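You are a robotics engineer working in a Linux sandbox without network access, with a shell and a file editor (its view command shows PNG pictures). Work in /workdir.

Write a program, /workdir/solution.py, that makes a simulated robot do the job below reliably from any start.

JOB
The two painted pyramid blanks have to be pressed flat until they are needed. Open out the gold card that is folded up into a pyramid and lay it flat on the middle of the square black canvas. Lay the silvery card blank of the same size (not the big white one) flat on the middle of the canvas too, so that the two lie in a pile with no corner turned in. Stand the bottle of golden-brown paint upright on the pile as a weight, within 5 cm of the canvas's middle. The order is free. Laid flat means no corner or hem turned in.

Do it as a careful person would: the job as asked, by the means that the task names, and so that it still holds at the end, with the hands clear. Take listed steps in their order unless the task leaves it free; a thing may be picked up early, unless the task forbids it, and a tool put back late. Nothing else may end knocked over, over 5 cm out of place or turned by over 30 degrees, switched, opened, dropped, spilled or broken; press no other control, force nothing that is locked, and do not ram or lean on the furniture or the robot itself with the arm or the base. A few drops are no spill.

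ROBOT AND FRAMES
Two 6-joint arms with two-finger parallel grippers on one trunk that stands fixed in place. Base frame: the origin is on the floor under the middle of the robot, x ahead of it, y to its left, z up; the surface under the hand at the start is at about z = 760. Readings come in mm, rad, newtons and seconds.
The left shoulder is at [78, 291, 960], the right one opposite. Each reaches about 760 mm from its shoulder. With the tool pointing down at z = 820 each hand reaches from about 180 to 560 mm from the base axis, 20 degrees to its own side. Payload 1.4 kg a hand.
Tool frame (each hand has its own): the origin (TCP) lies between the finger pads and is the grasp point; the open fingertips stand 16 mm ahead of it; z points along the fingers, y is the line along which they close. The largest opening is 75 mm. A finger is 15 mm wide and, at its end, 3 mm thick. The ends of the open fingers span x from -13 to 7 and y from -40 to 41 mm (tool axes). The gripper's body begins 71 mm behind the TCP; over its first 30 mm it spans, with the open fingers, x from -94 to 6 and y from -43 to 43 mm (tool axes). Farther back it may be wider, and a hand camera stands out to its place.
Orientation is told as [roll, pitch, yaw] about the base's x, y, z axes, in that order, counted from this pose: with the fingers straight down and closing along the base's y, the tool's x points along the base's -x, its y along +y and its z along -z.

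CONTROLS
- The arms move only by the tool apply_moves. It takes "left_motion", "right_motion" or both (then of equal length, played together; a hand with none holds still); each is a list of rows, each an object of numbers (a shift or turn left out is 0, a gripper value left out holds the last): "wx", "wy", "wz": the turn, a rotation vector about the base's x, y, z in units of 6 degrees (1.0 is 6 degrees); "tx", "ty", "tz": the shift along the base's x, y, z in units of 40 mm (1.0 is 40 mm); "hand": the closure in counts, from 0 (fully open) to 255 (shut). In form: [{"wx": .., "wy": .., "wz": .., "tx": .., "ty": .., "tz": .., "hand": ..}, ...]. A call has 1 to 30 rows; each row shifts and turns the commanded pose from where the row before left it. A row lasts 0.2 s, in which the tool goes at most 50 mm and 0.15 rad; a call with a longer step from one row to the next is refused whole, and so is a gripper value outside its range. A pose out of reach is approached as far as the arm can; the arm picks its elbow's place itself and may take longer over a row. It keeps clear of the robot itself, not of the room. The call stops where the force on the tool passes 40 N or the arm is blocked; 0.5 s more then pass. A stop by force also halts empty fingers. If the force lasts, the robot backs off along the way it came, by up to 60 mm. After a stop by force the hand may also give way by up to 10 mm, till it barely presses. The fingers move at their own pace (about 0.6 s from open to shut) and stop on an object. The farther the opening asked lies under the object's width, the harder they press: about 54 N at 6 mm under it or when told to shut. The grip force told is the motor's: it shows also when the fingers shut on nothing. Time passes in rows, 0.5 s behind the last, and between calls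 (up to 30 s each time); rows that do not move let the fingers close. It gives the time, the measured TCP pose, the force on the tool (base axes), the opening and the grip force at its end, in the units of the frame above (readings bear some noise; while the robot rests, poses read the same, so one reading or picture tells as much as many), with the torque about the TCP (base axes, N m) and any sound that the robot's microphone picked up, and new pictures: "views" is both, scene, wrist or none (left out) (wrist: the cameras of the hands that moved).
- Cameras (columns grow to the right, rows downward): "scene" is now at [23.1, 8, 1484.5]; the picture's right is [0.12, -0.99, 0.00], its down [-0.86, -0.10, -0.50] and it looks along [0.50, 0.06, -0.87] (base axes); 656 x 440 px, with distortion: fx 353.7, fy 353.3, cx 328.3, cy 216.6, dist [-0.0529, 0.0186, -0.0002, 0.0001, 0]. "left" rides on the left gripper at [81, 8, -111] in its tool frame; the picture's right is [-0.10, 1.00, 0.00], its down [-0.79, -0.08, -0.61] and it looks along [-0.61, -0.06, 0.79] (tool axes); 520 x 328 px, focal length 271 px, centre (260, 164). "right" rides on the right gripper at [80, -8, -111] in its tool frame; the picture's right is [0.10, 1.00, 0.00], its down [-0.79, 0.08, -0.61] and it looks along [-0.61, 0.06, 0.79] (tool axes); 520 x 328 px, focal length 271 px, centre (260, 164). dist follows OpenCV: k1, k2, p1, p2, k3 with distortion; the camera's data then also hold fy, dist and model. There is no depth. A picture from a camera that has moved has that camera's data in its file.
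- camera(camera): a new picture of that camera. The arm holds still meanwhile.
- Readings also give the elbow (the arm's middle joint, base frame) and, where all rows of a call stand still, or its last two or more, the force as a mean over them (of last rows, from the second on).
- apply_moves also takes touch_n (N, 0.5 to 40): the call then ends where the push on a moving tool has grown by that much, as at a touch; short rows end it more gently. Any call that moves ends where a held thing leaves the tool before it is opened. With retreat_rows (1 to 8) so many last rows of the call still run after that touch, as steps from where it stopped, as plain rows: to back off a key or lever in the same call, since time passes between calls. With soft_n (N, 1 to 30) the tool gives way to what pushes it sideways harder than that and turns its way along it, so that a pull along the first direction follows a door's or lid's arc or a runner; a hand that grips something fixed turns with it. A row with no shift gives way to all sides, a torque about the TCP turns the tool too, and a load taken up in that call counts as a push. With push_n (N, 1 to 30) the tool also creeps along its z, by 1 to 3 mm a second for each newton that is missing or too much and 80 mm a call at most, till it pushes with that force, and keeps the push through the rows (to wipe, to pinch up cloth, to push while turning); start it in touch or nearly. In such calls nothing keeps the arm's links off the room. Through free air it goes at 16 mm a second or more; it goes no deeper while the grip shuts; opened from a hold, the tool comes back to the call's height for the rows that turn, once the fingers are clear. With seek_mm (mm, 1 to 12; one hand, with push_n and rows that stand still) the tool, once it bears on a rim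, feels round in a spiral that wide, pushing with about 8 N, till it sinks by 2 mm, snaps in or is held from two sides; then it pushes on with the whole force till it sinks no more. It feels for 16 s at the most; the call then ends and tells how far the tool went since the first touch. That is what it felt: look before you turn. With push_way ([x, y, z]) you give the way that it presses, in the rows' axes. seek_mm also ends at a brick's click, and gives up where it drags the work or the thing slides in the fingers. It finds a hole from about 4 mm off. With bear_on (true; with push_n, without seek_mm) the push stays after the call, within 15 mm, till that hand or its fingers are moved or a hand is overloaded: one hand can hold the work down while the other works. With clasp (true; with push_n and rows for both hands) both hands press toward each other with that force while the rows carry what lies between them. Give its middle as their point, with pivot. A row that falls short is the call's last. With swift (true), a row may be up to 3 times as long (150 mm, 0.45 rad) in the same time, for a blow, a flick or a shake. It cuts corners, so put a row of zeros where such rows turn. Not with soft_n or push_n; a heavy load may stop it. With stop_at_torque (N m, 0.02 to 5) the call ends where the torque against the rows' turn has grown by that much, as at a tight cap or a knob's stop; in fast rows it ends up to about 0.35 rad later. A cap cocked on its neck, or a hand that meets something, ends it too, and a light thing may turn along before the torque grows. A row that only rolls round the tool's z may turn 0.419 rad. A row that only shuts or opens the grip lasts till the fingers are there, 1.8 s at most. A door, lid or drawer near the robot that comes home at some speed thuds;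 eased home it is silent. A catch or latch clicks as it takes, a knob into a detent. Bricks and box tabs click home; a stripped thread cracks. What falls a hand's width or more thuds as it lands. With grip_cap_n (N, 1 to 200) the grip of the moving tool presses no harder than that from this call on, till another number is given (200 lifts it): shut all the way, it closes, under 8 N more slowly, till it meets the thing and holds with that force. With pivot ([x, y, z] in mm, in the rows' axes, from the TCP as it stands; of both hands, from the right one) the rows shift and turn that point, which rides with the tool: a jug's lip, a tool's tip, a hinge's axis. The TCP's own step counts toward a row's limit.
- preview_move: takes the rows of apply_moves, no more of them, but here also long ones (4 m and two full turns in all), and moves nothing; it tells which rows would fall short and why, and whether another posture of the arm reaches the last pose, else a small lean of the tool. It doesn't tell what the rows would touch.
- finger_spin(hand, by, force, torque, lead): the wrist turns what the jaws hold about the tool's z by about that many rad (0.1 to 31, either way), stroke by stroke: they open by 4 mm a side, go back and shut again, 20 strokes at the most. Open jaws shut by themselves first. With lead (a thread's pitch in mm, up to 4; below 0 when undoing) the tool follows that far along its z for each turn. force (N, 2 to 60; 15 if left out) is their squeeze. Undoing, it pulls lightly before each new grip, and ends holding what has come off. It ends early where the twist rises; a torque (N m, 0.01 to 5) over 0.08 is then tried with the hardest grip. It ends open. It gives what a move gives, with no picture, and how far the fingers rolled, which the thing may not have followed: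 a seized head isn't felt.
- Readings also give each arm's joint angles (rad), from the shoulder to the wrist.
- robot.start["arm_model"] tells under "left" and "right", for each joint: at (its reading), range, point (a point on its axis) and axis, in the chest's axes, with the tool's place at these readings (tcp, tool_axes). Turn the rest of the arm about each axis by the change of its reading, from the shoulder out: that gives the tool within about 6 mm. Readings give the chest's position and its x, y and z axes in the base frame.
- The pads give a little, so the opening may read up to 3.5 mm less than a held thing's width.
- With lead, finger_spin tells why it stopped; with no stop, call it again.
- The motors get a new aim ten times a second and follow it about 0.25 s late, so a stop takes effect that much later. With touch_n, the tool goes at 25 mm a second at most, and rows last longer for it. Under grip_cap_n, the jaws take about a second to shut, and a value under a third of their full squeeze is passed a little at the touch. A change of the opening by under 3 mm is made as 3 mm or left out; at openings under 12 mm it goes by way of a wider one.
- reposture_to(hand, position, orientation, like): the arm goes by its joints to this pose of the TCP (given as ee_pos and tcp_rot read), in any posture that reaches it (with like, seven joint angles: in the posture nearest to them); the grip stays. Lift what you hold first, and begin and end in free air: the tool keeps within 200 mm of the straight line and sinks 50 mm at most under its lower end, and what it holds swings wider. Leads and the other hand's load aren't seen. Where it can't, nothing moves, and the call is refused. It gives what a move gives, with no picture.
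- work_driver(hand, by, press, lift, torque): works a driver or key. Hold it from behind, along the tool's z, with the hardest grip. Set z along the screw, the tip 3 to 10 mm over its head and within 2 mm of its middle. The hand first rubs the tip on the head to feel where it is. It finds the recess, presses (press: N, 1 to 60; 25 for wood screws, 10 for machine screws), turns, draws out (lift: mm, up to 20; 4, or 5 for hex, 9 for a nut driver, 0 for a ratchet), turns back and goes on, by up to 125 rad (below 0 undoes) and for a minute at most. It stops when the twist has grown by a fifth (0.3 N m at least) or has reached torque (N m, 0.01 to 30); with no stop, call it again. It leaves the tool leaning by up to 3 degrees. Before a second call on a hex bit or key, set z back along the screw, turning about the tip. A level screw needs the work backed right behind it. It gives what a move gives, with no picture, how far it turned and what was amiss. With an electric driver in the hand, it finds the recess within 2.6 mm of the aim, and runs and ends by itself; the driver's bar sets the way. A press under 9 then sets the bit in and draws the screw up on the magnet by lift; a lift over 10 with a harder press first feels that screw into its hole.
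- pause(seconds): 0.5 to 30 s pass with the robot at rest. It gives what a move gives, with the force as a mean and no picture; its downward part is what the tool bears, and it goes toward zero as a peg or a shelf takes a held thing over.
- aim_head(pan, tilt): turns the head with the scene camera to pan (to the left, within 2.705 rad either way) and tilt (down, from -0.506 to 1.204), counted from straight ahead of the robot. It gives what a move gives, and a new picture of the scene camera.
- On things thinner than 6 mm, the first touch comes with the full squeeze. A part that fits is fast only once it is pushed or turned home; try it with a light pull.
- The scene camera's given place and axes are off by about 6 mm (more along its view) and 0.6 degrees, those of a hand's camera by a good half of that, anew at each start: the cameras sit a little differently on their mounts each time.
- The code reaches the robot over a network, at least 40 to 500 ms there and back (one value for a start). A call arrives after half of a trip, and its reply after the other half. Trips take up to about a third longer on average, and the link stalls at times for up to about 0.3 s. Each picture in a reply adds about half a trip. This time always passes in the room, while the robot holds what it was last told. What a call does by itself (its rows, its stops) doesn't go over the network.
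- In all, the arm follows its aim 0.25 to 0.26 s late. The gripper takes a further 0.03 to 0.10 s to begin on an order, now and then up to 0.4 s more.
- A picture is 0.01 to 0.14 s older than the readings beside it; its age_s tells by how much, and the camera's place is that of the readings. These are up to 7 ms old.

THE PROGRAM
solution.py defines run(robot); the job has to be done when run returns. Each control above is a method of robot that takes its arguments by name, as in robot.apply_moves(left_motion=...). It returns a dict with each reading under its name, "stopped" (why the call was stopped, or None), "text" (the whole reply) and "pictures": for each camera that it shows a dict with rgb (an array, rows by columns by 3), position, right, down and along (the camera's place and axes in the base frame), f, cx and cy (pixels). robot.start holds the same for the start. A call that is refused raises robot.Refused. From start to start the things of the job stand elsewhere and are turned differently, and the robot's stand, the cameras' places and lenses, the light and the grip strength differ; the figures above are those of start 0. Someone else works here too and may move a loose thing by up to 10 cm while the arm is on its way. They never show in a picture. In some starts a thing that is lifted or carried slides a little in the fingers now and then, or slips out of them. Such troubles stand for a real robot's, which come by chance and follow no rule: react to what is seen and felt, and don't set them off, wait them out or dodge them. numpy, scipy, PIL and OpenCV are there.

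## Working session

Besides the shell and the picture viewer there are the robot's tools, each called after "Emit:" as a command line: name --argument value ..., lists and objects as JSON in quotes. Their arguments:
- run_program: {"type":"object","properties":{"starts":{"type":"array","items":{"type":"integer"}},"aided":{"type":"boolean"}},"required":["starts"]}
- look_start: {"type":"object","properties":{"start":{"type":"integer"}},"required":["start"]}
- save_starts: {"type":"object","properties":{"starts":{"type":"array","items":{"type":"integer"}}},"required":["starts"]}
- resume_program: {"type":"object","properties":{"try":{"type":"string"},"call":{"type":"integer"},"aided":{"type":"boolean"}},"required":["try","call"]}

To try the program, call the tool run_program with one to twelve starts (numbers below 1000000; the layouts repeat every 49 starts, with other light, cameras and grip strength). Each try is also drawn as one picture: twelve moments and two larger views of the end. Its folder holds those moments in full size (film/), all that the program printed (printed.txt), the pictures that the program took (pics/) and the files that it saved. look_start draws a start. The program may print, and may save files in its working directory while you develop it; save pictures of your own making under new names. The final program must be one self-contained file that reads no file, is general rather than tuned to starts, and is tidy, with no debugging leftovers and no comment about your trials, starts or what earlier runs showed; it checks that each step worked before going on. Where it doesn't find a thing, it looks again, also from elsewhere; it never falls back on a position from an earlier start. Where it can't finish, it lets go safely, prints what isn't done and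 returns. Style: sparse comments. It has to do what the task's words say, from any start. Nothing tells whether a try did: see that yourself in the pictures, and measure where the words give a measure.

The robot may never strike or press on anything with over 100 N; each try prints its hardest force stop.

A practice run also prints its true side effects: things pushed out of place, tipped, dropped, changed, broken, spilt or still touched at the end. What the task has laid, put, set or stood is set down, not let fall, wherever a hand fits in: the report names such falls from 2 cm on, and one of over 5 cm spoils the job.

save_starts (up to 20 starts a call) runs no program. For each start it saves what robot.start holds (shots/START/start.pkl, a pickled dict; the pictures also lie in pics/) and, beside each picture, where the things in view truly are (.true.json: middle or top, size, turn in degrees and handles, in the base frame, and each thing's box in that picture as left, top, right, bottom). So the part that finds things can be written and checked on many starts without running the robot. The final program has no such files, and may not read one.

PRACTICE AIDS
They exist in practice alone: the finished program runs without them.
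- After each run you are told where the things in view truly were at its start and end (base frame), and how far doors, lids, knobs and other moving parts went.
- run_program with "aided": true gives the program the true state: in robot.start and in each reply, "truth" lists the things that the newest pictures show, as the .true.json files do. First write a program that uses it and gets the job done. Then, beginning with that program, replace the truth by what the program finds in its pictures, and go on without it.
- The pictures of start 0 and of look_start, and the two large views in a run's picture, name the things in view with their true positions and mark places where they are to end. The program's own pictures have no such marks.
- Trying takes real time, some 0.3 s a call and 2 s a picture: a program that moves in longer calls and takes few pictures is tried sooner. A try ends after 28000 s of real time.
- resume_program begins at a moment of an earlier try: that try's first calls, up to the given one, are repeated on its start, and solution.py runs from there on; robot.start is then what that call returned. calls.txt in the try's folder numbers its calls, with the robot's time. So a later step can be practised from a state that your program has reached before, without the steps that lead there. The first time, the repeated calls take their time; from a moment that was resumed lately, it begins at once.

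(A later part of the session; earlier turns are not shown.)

View /workdir/runs/070_start234/film.png

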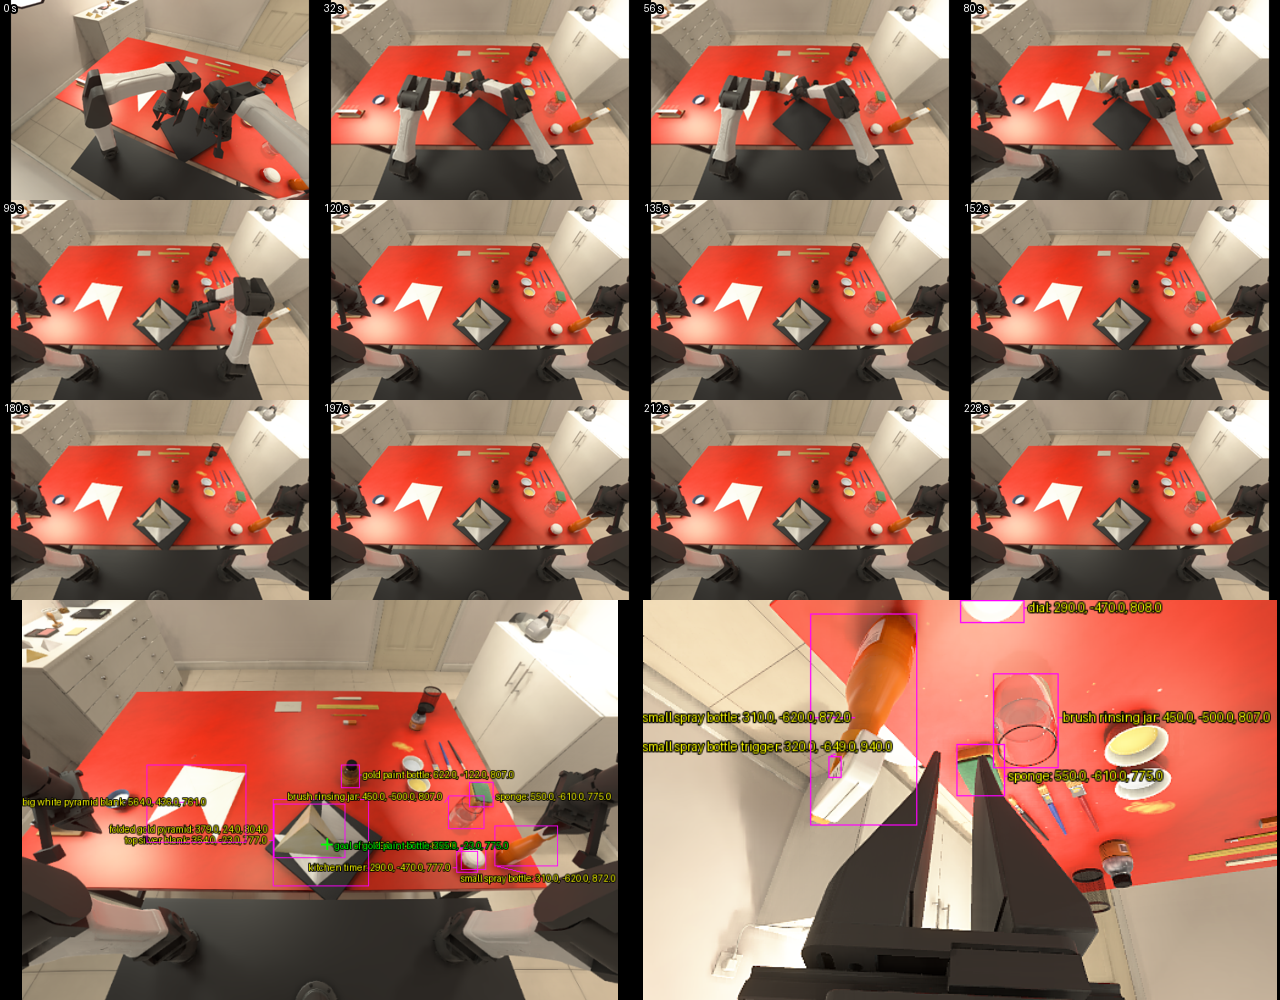

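View /workdir/runs/070_start235/film.png

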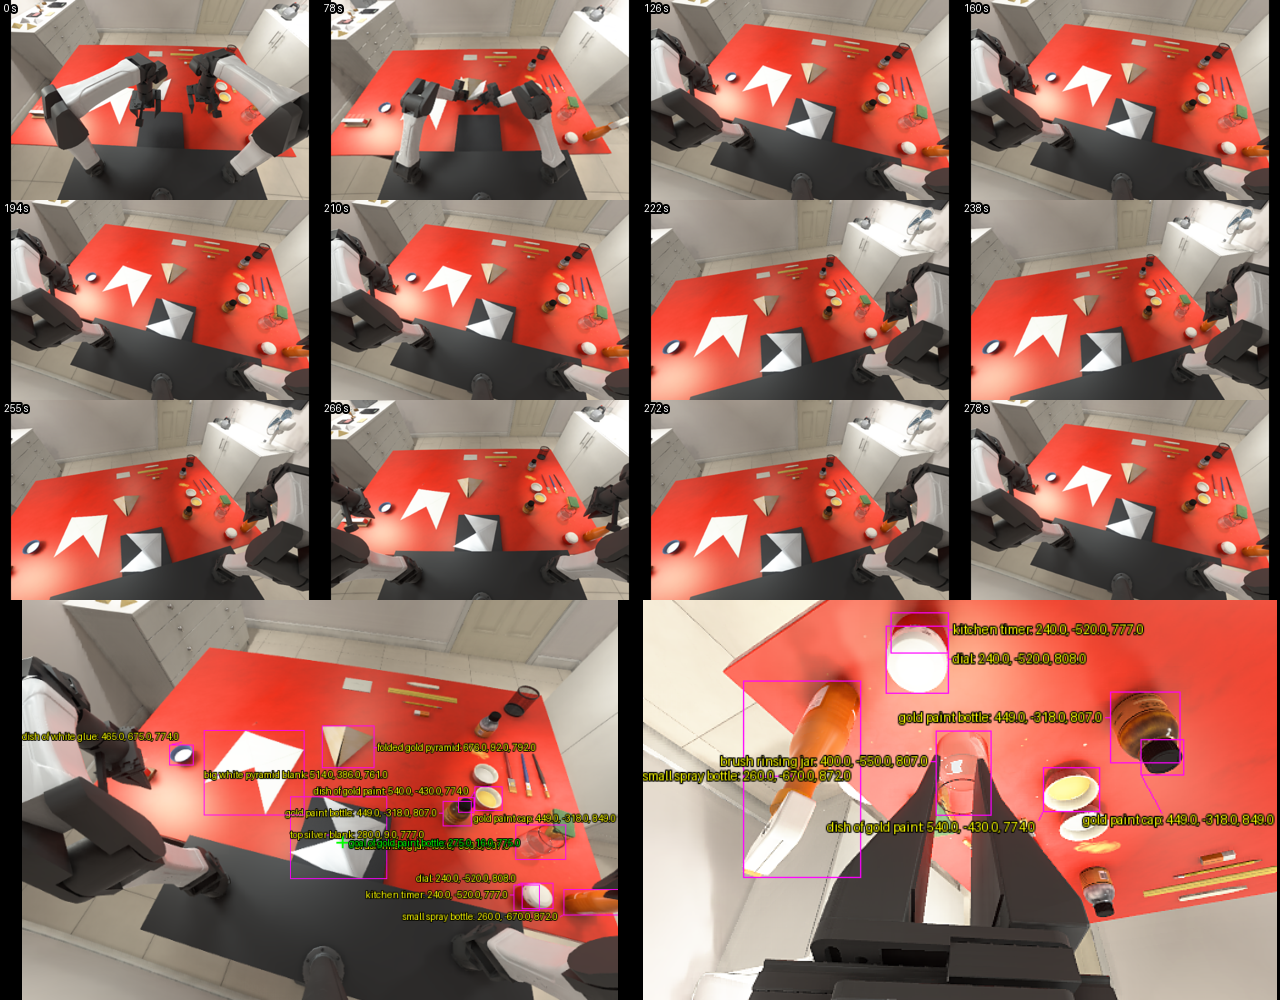

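```bash
cd /workdir && cat src/e_job.py
```

```text
from d_plan import *

TRAVEL_Z = 945.0
SCOOP_OPENING = 30.0
SCOOP_TIP = np.array([5, -SCOOP_OPENING / 2 - 1.5, 16])
SCOOP_ROLLS = (90, 95, 86)
LIGHT_GRIPS, FULL_GRIP = (5, 3.5, 6.5), 200
PAD = np.array([-4.0, 0.0, 7.0])
SHUT_FINGERS = np.array([[6, 0, 20], [6, -48, -71], [6, 48, -71]], float)
STILL = np.zeros(3)
PEEK = TRACE = lambda *words: None  #dev


class Job:
    def __init__(self, robot):
        self.robot, self.body = robot, Body(robot)
        self.left, self.right = self.body.left, self.body.right
        self.last = self.refuted = None
        self.mount, self.failed_leans = {}, []
        self.felt_table, self.slack = TABLE_Z + 4, 14.0
        self.scoop_rolls, self.light_grips = cycle(SCOOP_ROLLS), cycle(LIGHT_GRIPS)

    # Moving and feeling

    def must(self, done):
        if not done:
            raise Trouble("a move was stopped")

    def other_hand(self, arm):
        other = self.right if arm is self.left else self.left
        return hand_obstacle(other, *other.pose())

    def travel(self, goals, **options):
        """Goes up, over and down to the poses."""
        paths = {}
        for arm, (p, R) in goals.items():
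            rises = (arm.line(top, step=25) for top in arm.points_over(arm.pose()[0], TRAVEL_Z))
            path = next(filter(None, rises), [arm.q])
            for top in arm.points_over(p, TRAVEL_Z):
                q = arm.solve(top, R)
                descent = q is not None and arm.line(p, q=q)
                if descent:
                    paths[arm] = path + arm.swing(q, path[-1]) + descent
                    break
            else:
                raise Trouble("a place is out of reach")
        self.must(self.body.play(paths, **options))

    def withdraw(self, *arms, back=0):
        """Takes the hands to their rests; where they are in each other's way, they first edge apart."""
        for _ in range(5):
            try:
                return self.travel({arm: self.rest_pose(arm, back) for arm in arms})
            except Trouble:
                for arm in arms:
                    ways = hand_balls(arm, *arm.pose())[:, None] - self.other_hand(arm)[:, :3]
                    away = min(ways.reshape(-1, 3), key=np.linalg.norm)
                    self.body.play({arm: arm.line(arm.pose()[0] + at_height(capped(away, 35), 12)) or [arm.q]})
        raise Trouble("a hand cannot be withdrawn")

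    def rest_pose(self, arm, back):
        side = 1 if arm is self.left else -1
        return np.array([260 - back, side * 470, 1050]), tool(side * 35, 15)

    def height(self, arm):
        return arm.measured(self.body.reply)[0][2]

    def touch_down(self, arm, press, **options):
        """Lowers the hand till it stops sinking, and leaves it told to go deeper by press."""
        lag = np.inf
        for _ in range(24):
            before = self.height(arm)
            if not self.body.shift(arm, -7 * UP, step=7.5) and not self.body.reply["stopped"]:
                raise Trouble("the hand cannot sink")
            level = self.height(arm)
            held = level - arm.pose()[0][2] - lag
            if before - level < 2.5 and held > 6:
                break
            lag = min(lag, level - arm.pose()[0][2])
        else:
            raise Trouble("no surface is felt")
        self.body.shift(arm, (held - press) * UP, step=5, rest=1, **options)
        for _ in range(3):
            if self.height(arm) > level + 0.8:
                self.body.shift(arm, -2 * UP, rest=1, **options)
        TRACE("touch", arm.side, "tip z", round(level + 16 * arm.pose()[1][2, 2]), "lag", round(lag), "held", round(held), "now", round(self.height(arm) - level, 1))  #dev
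        return level

    def creep(self, arm, way, level):
        """Slides a fingertip over the table in short steps, easing off where it sticks and sinking where it floats."""
        def behind():
            return (arm.pose()[0] - arm.measured(self.body.reply)[0]) @ way / np.linalg.norm(way)

        steps, usual = int(np.linalg.norm(way) / 6) + 1, behind()
        log = []  #dev
        for _ in range(steps):
            rise = 2.0 if behind() > usual + 4.5 else -1.5 if self.height(arm) > level + 0.8 else 0.0
            self.must(self.body.shift(arm, way / steps + rise * UP, step=4))
            log.append("%.0f/%.1f/%.0f" % (behind() - usual, self.height(arm) - level, np.linalg.norm(self.body.reply["right_contact_force"])))  #dev
        TRACE("creep", *log)  #dev

    # Looking

    def survey(self):
        """Clears the hands away and finds the things, if need be with the head turned elsewhere."""
        for back, pan, tilt in ((0, 0.0, 0.95), (60, -0.25, 0.85), (60, 0.25, 1.05)):
            self.withdraw(self.left, self.right, back=back)
            self.robot.aim_head(pan=pan, tilt=tilt)
            scene = self.look()
            if not scene.missing():
                self.last = scene
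                return scene
        raise Trouble("not found: " + ", ".join(scene.missing()))

    def picture(self):
        return self.robot.camera(camera="scene")["pictures"]["scene"]

    def look(self):
        return Scene(self.picture(), self.last, self.refuted)

    def hand_view(self, arm):
        reply = self.body.reply
        return View(reply["pictures"][arm.side], arm.measured(reply)[1] @ self.mount.get(arm, STILL))

    def lower_finger(self, arm, behind=0.0):
        """The point of the lower finger's tip that the hand's camera sees."""
        p, R = arm.measured(self.body.reply)
        return p + R @ [5, -self.body.opening(arm) / 2 - 1.5, 16 - behind]

    def learn_mount(self, arm):
        """Finds how the hand's camera sits from where the lower fingertip shows."""
        view, tip = View(self.body.reply["pictures"][arm.side]), self.lower_finger(arm)
        pixel = find_fingertip(view, tip, self.lower_finger(arm, 40))
        if pixel is not None:
            ray = view.ray(pixel)
            seen = view.origin + ray * np.linalg.norm(tip - view.origin) / np.linalg.norm(ray)
            self.mount[arm] = (tip - seen) @ arm.measured(self.body.reply)[1]
        TRACE("mount", np.round(self.mount.get(arm, 0), 1))  #dev

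    # Drawing the silver blank onto the canvas, with the pyramid riding on it

    def approach(self, corner, crease):
        return crease + np.clip(wrap(self.right.bearing(corner) - crease), -18, 18)

    def room_needed(self, scene, corner, crease):
        """The least shift of the silver blank that lets a finger get at its corner past the canvas."""
        rim = to_points(complex(*corner[:2]) + Carry.RIM * unit(crease))

        def cost(shift):
            lane = corner + shift - np.outer(np.arange(0, 61, 10), heading(self.approach(corner + shift, crease)))
            blocked = max(scene.on_canvas(lane).max() + 16, 0)
            reach = flat_distance(corner + shift, self.right.points[0])
            if not shift.any():
                return 1000 * (blocked + max(reach - 675, 0))
            return (np.linalg.norm(shift) + 20 * blocked + 3 * max(scene.on_canvas(rim + shift).max() + 10, 0)
                    + shortfall(scene.free_space(rim + shift).min(), 15)
                    + 2 * max(reach - 650, 0))

        return min(grid(np.arange(-40, 111, 10.0), np.arange(-100, 101, 10.0), [0]), key=cost)

    def fetch_cards(self, scene):
        body = self.body
        corner, crease = scene.on_silver(-CARD_HALF, -CARD_HALF), wrap(scene.silver[2] + 45)
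        room = self.room_needed(scene, corner, crease)
        az = self.approach(corner + room, crease)
        carry = Carry(scene, self.right, corner + room, crease, az)
        TRACE("room", room.round(), "az", round(az), "bottle gap", round(carry.bottle_gap), (carry.turns[::6] + crease).round(), carry.report)  #dev
        if carry.bottle_gap < 25 and self.move_bottle_aside(scene, carry.swept):
            return
        self.pin_silver(scene, room)
        pixel = self.hover_at_corner(corner + room, crease, self.scoop_stance(corner + room, az), not room.any())
        try:
            level = self.scoop_corner(pixel, crease, az)
            self.must(body.shift(self.left, 50 * UP))
            self.withdraw(self.left)
            self.draw_silver(scene, carry, level + 20)
        finally:
            body.shift(self.right, 2 * UP, hand=counts(16), rest=3)
            body.shift(self.right, -40 * heading(azimuth(self.right.pose()[1][:, 2])) + 4 * UP, step=10)

    def pin_silver(self, scene, room):
        """Pins the blank with the left hand; if room is needed before its corner, both hands draw it back."""
        spots = {self.left: scene.on_silver(-70, 64)}
        if room.any():
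            spots[self.right] = scene.on_silver(-66, -66)
        goals = {}
        for arm, spot in spots.items():
            tips = spot + np.array([60 * UP, STILL, room + 12 * heading(scene.silver[2]), room + 60 * UP])
            tools = [tool(arm.bearing(spot), tilt, 90) for tilt in (40, 46, 52, 58)]
            stances = [Stance(spot, R, tips - 16 * R[:, 2], 2 * rank) for rank, R in enumerate(tools)]
            R = choose_stance(scene, arm, stances, bottle_obstacle(scene.bottle)).R
            goals[arm] = spot - 16 * R[:, 2] + 42 * UP, R
        self.travel(goals, hand=SHUT)
        for arm in spots:
            level = self.touch_down(arm, 8)
        if room.any():
            self.felt_table = level + 16 * self.right.pose()[1][2, 2] + TABLE_Z - spots[self.right][2]
            self.must(self.body.play({arm: arm.line(arm.pose()[0] + room, step=8) for arm in spots}))
            self.body.shift(self.right, 45 * UP)

    def scoop_stance(self, corner, az):
        """The steeper the finger, the lower is its tip's upper edge, which has to pass under the corner."""
        roll, tip = next(self.scoop_rolls), at_height(corner + 32 * heading(az), TABLE_Z)
        stances = [tool(az, tilt, roll) for tilt in (42, 45, 48, 51, CARRY_TILT)]
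        return next((R for R in stances if self.right.solve(tip - R @ SCOOP_TIP, R) is not None), stances[-1])

    def hover_at_corner(self, corner, crease, R, from_afar):
        """Holds the open right hand over the blank's corner; gives the corner's pixel in the hand's picture."""
        arm, corner = self.right, corner + (self.felt_table - TABLE_Z) * UP
        hover = corner - R @ SCOOP_TIP - 25 * heading(azimuth(R[:, 2])) + 32 * UP
        options = dict(hand=counts(SCOOP_OPENING), rest=2, views="wrist")
        if from_afar:
            self.travel({arm: (hover, R)}, **options)
        else:
            self.must(self.body.slide(arm, hover, R, **options))
        self.learn_mount(arm)
        pixel = find_corner(self.hand_view(arm), corner, crease)
        if pixel is None:
            raise Trouble("the silver card's corner is not where it was")
        TRACE("hover corner", (self.hand_view(arm).hit(pixel, corner[2] + 2) - corner).round())  #dev
        return pixel

    def scoop_corner(self, pixel, crease, az):
        """Slides the right hand's lower finger under the corner and shuts; gives the hand's height on the table."""
        body, arm, view = self.body, self.right, self.hand_view(self.right)
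        ahead, aside = heading(az), heading(az + 90)
        miss = view.hit(pixel, self.felt_table + 3) - self.lower_finger(arm)
        for attempt in range(4):
            body.shift(arm, at_height(miss - 15 * ahead + 5.5 * aside, -5 if attempt == 0 else 0), step=8)
            level = self.touch_down(arm, 4, views="wrist")
            finger, close = self.lower_finger(arm), self.hand_view(arm)
            self.felt_table, corner = finger[2], view.hit(pixel, finger[2] + 2)
            seen = find_corner(close, corner, crease)
            if seen is not None and flat_distance(close.hit(seen, corner[2]), corner) < 18:
                view, pixel, corner = close, seen, close.hit(seen, corner[2])
            miss = corner - finger
            TRACE("miss ahead %.1f aside %.1f" % (miss @ ahead, miss @ aside), view is close)  #dev
            if 5 < miss @ ahead < 26 and abs(miss @ aside + 5.5) < 3:
                break
            body.shift(arm, 22 * UP, step=10)
        else:
            raise Trouble("the finger did not come to the silver card's corner")
        self.creep(arm, (miss @ ahead + 9) * ahead, level)
        self.must(body.shift(arm, 5 * ahead + 3 * UP, step=4))
        (p, steep), flat = arm.pose(), tool(az, CARRY_TILT, 90)
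        turned = (steep - flat) @ SCOOP_TIP
        self.must(body.slide(arm, p + turned + 9 * ahead + 3 * UP, flat, step=6))
        body.shift(arm, 4 * UP, hand=SHUT, rest=4)
        TRACE("grip", body.opening(arm))  #dev
        if not self.holds_card():
            raise Trouble("the silver card's corner was missed")
        return level + turned[2]

    def holds_card(self):
        return 0.15 < self.body.opening(self.right) < 6

    def check_unmoved(self, scene):
        view = View(self.picture())
        for name, before, now in (("canvas", scene.canvas, find_canvas(view, scene.canvas)),
                                  ("bottle", scene.bottle, find_bottle(view, TABLE_Z))):
            if now is not None and 25 < flat_distance(now, before) < 130:
                raise Trouble(f"the {name} has been moved")

    def draw_silver(self, scene, carry, z):
        body, arm = self.body, self.right
        self.check_unmoved(scene)
        self.must(body.slide(arm, at_height(arm.pose()[0], z), step=8))
        p, R = arm.pose()
        path = [arm.q]
        for grip, turn in zip(carry.grips, carry.turns):
            path += arm.line(p + grip - at_height(carry.grips[0], CARRY_Z), rot_z(turn) @ R, 16, path[-1]) or []
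        cut = CUT.pop() if CUT else 1  #dev
        path = path[:int(len(path) * cut)]  #dev
        drawn = body.play({arm: path}, rest=1)
        drawn = drawn and cut == 1  #dev
        for blank in (scene.silver, scene.gold):
            blank[2] += wrap(azimuth(arm.pose()[1][:, 2]) - azimuth(R[:, 2]))
        TRACE("carried", body.opening(arm))  #dev
        if not drawn or not self.holds_card():
            raise Trouble("the silver card was not brought all the way")
        scene = self.look()
        if scene.silver is not None and 8 < np.linalg.norm(scene.miss(scene.silver)) < 60:
            body.shift(arm, scene.miss(scene.silver), step=8)

    # Pressing and sliding the cards

    def finger_stance(self, scene, arm, spots, merits, way=STILL, *obstacles):
        """A good spot of the cards for the shut fingers, and a stance in which they can slide it the given way."""
        side, stances = 1 if arm is self.right else -1, []
        leans = list(product((30, 40, 20), (20, 40, 0, -20, 65, 90), (90, -90)))
        for index in best_apart(spots, merits):
            spot = spots[index]
            low = at_height(spot, scene.surface(spot) - 10)
            for rank, (tilt, turn, roll) in enumerate(leans):
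                R = tool(arm.bearing(spot) + side * turn, tilt, side * roll)
                places = np.array([spot + 60 * UP, low, low + way]) - 16 * R[:, 2]
< truncated lines 297-300 >
... *obstacles)

    def finger_on(self, scene, arm, stance, press):
        """Presses the shut fingers down on the cards, after a look at them from near by."""
        body, spot, R = self.body, stance.spot, stance.R
        self.failed_leans.append(R)
        over = spot + 30 * UP - 16 * R[:, 2]
        lookouts = [at_height(over + 45 * R[:, 0] - back * R[:, 2], CANVAS_Z + 165) for back in (120, 60, 0)]
        lookout = next((point for point in lookouts if arm.solve(point, R) is not None), over + 60 * UP)
        self.travel({arm: (lookout, R)}, hand=SHUT, rest=2, views="wrist")
        shift = cards_shift(self.hand_view(arm), scene.pile(), spot, lookout + SHUT_FINGERS @ R.T)
        TRACE("gold shift", arm.side, "stance", round(azimuth(R[:, 2]) - arm.bearing(spot)), round(np.degrees(np.arccos(-R[2, 2]))), None if shift is None else shift.round(), "spot", (spot - scene.middle)[:2].round(), "cost", np.round(COST), round(MATCH[-1], 2))  #dev
        if shift is None or np.linalg.norm(shift) > 50:
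            raise Trouble("the cards are not where they were")
        over += at_height(shift, 0)
        self.must(body.play({arm: arm.line(at_height(over, max(over[2], CANVAS_Z + 125)))}))
        self.must(body.slide(arm, over))
        self.must(body.slide(arm, at_height(over, scene.surface(spot) + 28 - 16 * R[2, 2]), step=7))
        self.touch_down(arm, press)
        self.failed_leans.pop()

    def slide_by(self, scene, arm, spots, merits, way):
        self.finger_on(scene, arm, self.finger_stance(scene, arm, spots, merits, way), 7)
        start = arm.measured(self.body.reply)[0]  #dev
        self.must(self.body.shift(arm, way, step=6))
        TRACE("slid", way.round(), (arm.measured(self.body.reply)[0] - start).round())  #dev

    def open_gold(self, scene):
        """A press on its middle face, just behind the apex, spreads the pyramid."""
        stance = self.finger_stance(scene, self.left, scene.on_gold(180, 18)[None], np.zeros(1))
        self.finger_on(scene, self.left, stance, 8)

    def gold_spots(self, scene, way, alone):
        """Spots for sliding the gold blank, alone or with the silver one, and their merits."""
        spots = np.array([scene.on_gold(az, radius) for az in range(60, 301, 15) for radius in range(30, 101, 10)])
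        over_silver = on_blank(scene.silver, spots)
        if alone:
            along = np.array([on_blank(scene.silver, spots + share * way) for share in np.linspace(0, 1, 5)])
            over_silver = np.maximum(-along.max(0), np.minimum(along.min(0), 20))
        margins = [over_silver, on_blank(scene.gold, spots), scene.on_canvas(spots), scene.on_canvas(spots + way)]
        off_best = np.linalg.norm(spots - scene.on_gold(180, 40), axis=1)
        return spots, 3 * np.minimum(np.min(margins, 0), 25) - off_best / 2

    def bare_silver(self, scene, way, gold_way=STILL):
        """Spots of the silver blank, and by how much each stays on the canvas and beside the gold blank."""
        spots = np.array([scene.on_silver(x, y) for x, y in grid(*[np.arange(-96, 97, 8)] * 2)])
        margins = [on_blank(scene.silver, spots), scene.on_canvas(spots), scene.on_canvas(spots + way)]
        margins += [-on_blank(scene.gold, spots - share * gold_way) for share in (0, 0.5, 1)]
        return spots, np.min(margins, 0)

    def slide_gold_alone(self, scene, way, pins, margins):
        """The right hand pins the silver blank while the left one slides the gold one over it."""
        spots, merits = self.gold_spots(scene, way, True)
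        coming = self.finger_stance(scene, self.left, spots, merits, way)
        left_hand = hand_obstacle(self.left, coming.places, coming.R)
        self.finger_on(scene, self.right, self.finger_stance(scene, self.right, pins, 4 * margins, STILL, left_hand), 9)
        self.slide_by(scene, self.left, spots, merits, way)

    # The bottle

    def bottle_stances(self, scene, goal):
        """The right hand's orientations for taking the bottle and for setting it down at the goal."""
        def stance(foot, tilt):
            cap, az = foot + CAP_Z * UP, self.right.bearing(foot)
            places = np.array([cap + 45 * UP, cap + 20 * heading(az)])
            stances = [Stance(foot, tool(az + turn, tilt), places, abs(turn) / 6) for turn in range(-30, 61, 15)]
            return choose_stance(scene, self.right, stances, self.other_hand(self.right)).R

        for tilt in (30, 38, 46, 54, 60, 64, 68, 72, 76):
            try:
                return stance(scene.bottle, tilt), stance(goal, tilt)
            except Trouble:
                continue
        raise Trouble("the bottle is out of reach")

    def take_bottle(self, scene, R):
        """Nears the bottle's cap look by look and grips it."""
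        body, arm, cap = self.body, self.right, scene.cap()
        stages = [(15, 90), (8, 0)] if scene.fallen else [(20, 65), (12, 25)] + [(7, 0)] * 5
        self.travel({arm: (cap - R @ PAD - 140 * R[:, 2], R)}, hand=0, rest=2, views="wrist")
        if arm not in self.mount:
            self.learn_mount(arm)
        for doubt, short in stages:
            shift = cap_shift(self.hand_view(arm), cap, scene.bottle_axes, doubt)
            if shift is None or np.linalg.norm(shift) > 3 * doubt:
                self.refuted = None if scene.fallen else scene.bottle
                raise Trouble("the bottle is not where it was")
            cap = cap + shift
            goal = cap - R @ PAD - short * R[:, 2]
            miss = goal - arm.measured(body.reply)[0]
            TRACE("bottle tilt", round(np.degrees(np.arccos(-R[2, 2]))), "miss", (miss @ R).round(), round(MATCH[-1], 2))  #dev
            if not short and (abs(miss @ R) < (3, 4, 4)).all():
                break
            if np.linalg.norm(miss) > 15:
                self.must(body.shift(arm, miss, step=10 + short / 8))
            if not short:
                body.settle(arm, goal)
            body.grip(arm, 0, rest=1, views="wrist")
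        body.grip(arm, SHUT, rest=4)
        TRACE("cap", body.opening(arm))  #dev
        if not self.holds_bottle():
            raise Trouble("the bottle's cap was missed")

    def holds_bottle(self):
        return 28 < self.body.opening(self.right) < 42 and self.body.reply["right_finger_force"] > 1

    def bottle_route(self, scene, goal):
        """Places for the bottle's foot: close over the table and the pile, and round other things."""
        shares = np.linspace(0, 1, 25)[:, None]
        straight = scene.bottle + shares * (goal - scene.bottle)
        bow = np.sin(np.pi * shares) * heading(azimuth(goal - scene.bottle) + 90)
        for width in (0, 30, -30, 60, -60, 100, -100):
            feet = straight + width * bow
            free = scene.free_space(feet)
            if free.min() >= min(BOTTLE_RADIUS + 10, free[0] - 5, free[-1] - 5):
                feet[:, 2] = np.interp(scene.on_canvas(feet), (-110, -70), (TABLE_Z, CANVAS_Z + 5)) + 18
                return feet
        return np.array([at_height(foot, CLUTTER_TOP + 16) for foot in straight])

    def carry_bottle(self, places, tools):
        """Carries the bottle through the poses; if the left hand is in the way, that one gives way."""
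        arm = self.right
        for _ in range(2):
            ahead, path = np.linalg.norm(places - arm.pose()[0], axis=1).argmin(), [arm.q]
            for place, R in zip(places[ahead:], tools[ahead:]):
                path += arm.line(place, R, 20, path[-1]) or []
            if self.body.play({arm: path}, grip_cap_n=FULL_GRIP):
                return self.holds_bottle()
            if self.body.reply["stopped"] or not self.holds_bottle():
                break
            self.withdraw(self.left)
            places = places + 25 * UP
        return False

    def release_bottle(self):
        """Sets the bottle down if it is still held, and backs off it."""
        body, arm = self.body, self.right
        for _ in range(4):
            try:
                if self.holds_bottle():
                    self.touch_down(arm, 3)
                    body.grip(arm, counts(48))
                break
            except Trouble:
                self.withdraw(self.left)
                body.shift(arm, -12 * heading(arm.bearing(arm.pose()[0])))
        body.grip(arm, 0, rest=2, grip_cap_n=FULL_GRIP)
        if self.height(arm) < TRAVEL_Z - 20:
            body.shift(arm, -55 * arm.pose()[1][:, 2], step=12)

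    def lead_bottle(self, scene, caps, tools, squeeze=FULL_GRIP):
        """Takes the bottle, leads its cap through the places with the hand in the orientations, and sets it down."""
        body, arm = self.body, self.right
        try:
            self.take_bottle(scene, tools[0])
            places = arm.measured(body.reply)[0] + caps - scene.cap() - (tools - tools[0]) @ PAD
            lifted = body.slide(arm, places[0], step=8, rest=2, grip_cap_n=squeeze) and self.holds_bottle()
            sag = np.clip(arm.pose()[0][2] - self.height(arm), 0, 14)
            carried = lifted and self.carry_bottle(places + sag * UP, tools)
            TRACE("bottle over", body.opening(arm), "sag", round(sag), round(arm.pose()[0][2] - self.height(arm)), "true", PEEK(self))  #dev
            if not carried:
                raise Trouble("the bottle was not brought all the way")
            body.settle(arm, at_height(places[-1], self.height(arm)))
        finally:
            self.release_bottle()

    def move_bottle(self, scene, goal):
        first, final = self.bottle_stances(scene, goal)
        feet = self.bottle_route(scene, goal)
        self.lead_bottle(scene, feet + CAP_Z * UP, between(first, final, len(feet)))

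    def stand_bottle_up(self, scene):
        """Lifts the fallen bottle in so light a grip that it swings upright, and stands it clear of the canvas."""
        cap, az = scene.cap(), azimuth(scene.bottle_axes[:, 2])
        top = at_height(cap, TABLE_Z + CAP_Z + 20)
        goal = top + max(scene.on_canvas(cap) + 60, 0) * heading(azimuth(cap - scene.middle))
        tools = [tool(az + turn, tilt) for turn, tilt in product((0, 180), range(-20, 46, 5))]
        stances = [Stance(cap, R, np.array([cap - 140 * R[:, 2], cap, goal]), 60 * abs(R[2, 0] + 0.3)) for R in tools]
        R = choose_stance(scene, self.right, stances, self.other_hand(self.right)).R
        self.lead_bottle(scene, np.linspace(top, goal, 5), np.array([R] * 5), next(self.light_grips))

    def move_bottle_aside(self, scene, busy):
        """Stands the bottle on a free place far from the busy points; False if it has no better place."""
        spots = grid(np.arange(330, 720, 15.0), np.arange(-450, 0, 15.0), [TABLE_Z])
        to_busy = np.linalg.norm(spots[:, None, :2] - busy[:, :2], axis=-1).min(1)
        merit = (2 * np.minimum(to_busy, 140) + 3 * np.minimum(scene.free_space(spots), 75)
                 + 3 * np.minimum(-scene.on_canvas(spots), 75) - 0.2 * np.linalg.norm(spots - scene.bottle, axis=1)
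                 - 3 * np.maximum(np.linalg.norm((spots - self.right.points[0])[:, :2], axis=1) - 620, 0))
        goal = spots[merit.argmax()]
        TRACE("aside to", goal)  #dev
        if flat_distance(goal, scene.bottle) < 25:
            return False
        self.move_bottle(scene, goal)
        return True

    def weigh_down(self, scene):
        """Holds the springy gold blank flat by a face off the bottle's way, and stands the bottle over its apex."""
        goal = at_height((scene.gold[:2] + scene.middle[:2]) / 2, CANVAS_Z + 2)
        feet, R = self.bottle_route(scene, goal)[-7::2], self.bottle_stances(scene, goal)[1]
        ways = np.array([180, 155, 205, 110, 250, 90, 270])
        spots = np.array([scene.on_gold(az, 72 / np.cos(np.radians(wrap(az, 90)))) for az in ways])
        merits = -abs(ways - 180) / 6 - 3 * shortfall(scene.on_canvas(spots), 20)
        stance = self.finger_stance(scene, self.left, spots, merits, STILL,
                                    bottle_obstacle(feet), hand_obstacle(self.right, feet + CAP_Z * UP, R))
        self.finger_on(scene, self.left, stance, 5)
        self.move_bottle(scene, goal)

    # The whole job

    def undone(self, scene):
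        """What is not as the job asks."""
        checks = {f"the {name} card is not on the canvas's middle": np.linalg.norm(scene.miss(blank)) > self.slack + 14
                  for name, blank in (("gold", scene.gold), ("silver", scene.silver))}
        checks["the gold card does not lie flat"] = scene.gold[3] > FLAT_HEIGHT
        checks["the bottle does not stand on the canvas's middle"] = flat_distance(scene.bottle, scene.middle) > 38
        checks["the bottle is not upright"] = scene.fallen
        return [words for words, failed in checks.items() if failed]

    def next_step(self, scene):
        to_gold, to_silver = scene.miss(scene.gold), scene.miss(scene.silver)
        piled = scene.on_canvas(scene.gold) > 50 and flat_distance(scene.gold, scene.silver) < 80
        if scene.fallen:
            return self.stand_bottle_up(scene)
        in_the_way = scene.on_canvas(scene.bottle) > -BOTTLE_RADIUS
        if in_the_way and self.move_bottle_aside(scene, scene.pile().reshape(-1, 3)):
            return
        if np.linalg.norm(to_silver) > 45 and not piled:
            spots, margins = self.bare_silver(scene, to_silver)
            if margins.max() > 18:
                return self.slide_by(scene, self.right, spots, 2 * margins, to_silver)
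            return self.fetch_cards(scene)
        if scene.gold[3] > OPEN_HEIGHT:
            return self.open_gold(scene)
        apart, together = to_gold - to_silver, (to_gold + to_silver) / 2
        leg = first_leg(scene, apart)
        pins, margins = self.bare_silver(scene, STILL, leg)
        if np.linalg.norm(apart) > self.slack + 10 and margins.max() > 14:
            TRACE("pin", (pins[margins.argmax()] - scene.middle).round(), round(margins.max()), "apart", apart.round(), np.round(LEGS))  #dev
            self.slack = min(self.slack + 3, 32)
            return self.slide_gold_alone(scene, leg, pins, margins)
        if np.linalg.norm(together) > self.slack:
            self.slack = min(self.slack + 3, 32)
            return self.slide_by(scene, self.left, *self.gold_spots(scene, together, False), together)
        return self.weigh_down(scene)


def run(robot):
    job, undone, troubles, weighings = Job(robot), ["the things were not found"], 0, 0
    for steps_left in range(20, -1, -1):
        try:
            scene = job.survey()
            undone = job.undone(scene)
            if flat_distance(scene.bottle, scene.middle) < 45:
                weighings += 1
            if not undone or weighings > 2 or not steps_left or troubles > 7:
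                break
            job.next_step(scene)
        except (Trouble, robot.Refused) as trouble:
            print("Trouble:", trouble)
            troubles += 1
            if troubles > 9:
                break
    print("Not done: " + "; ".join(undone) if undone else "Done.")
```

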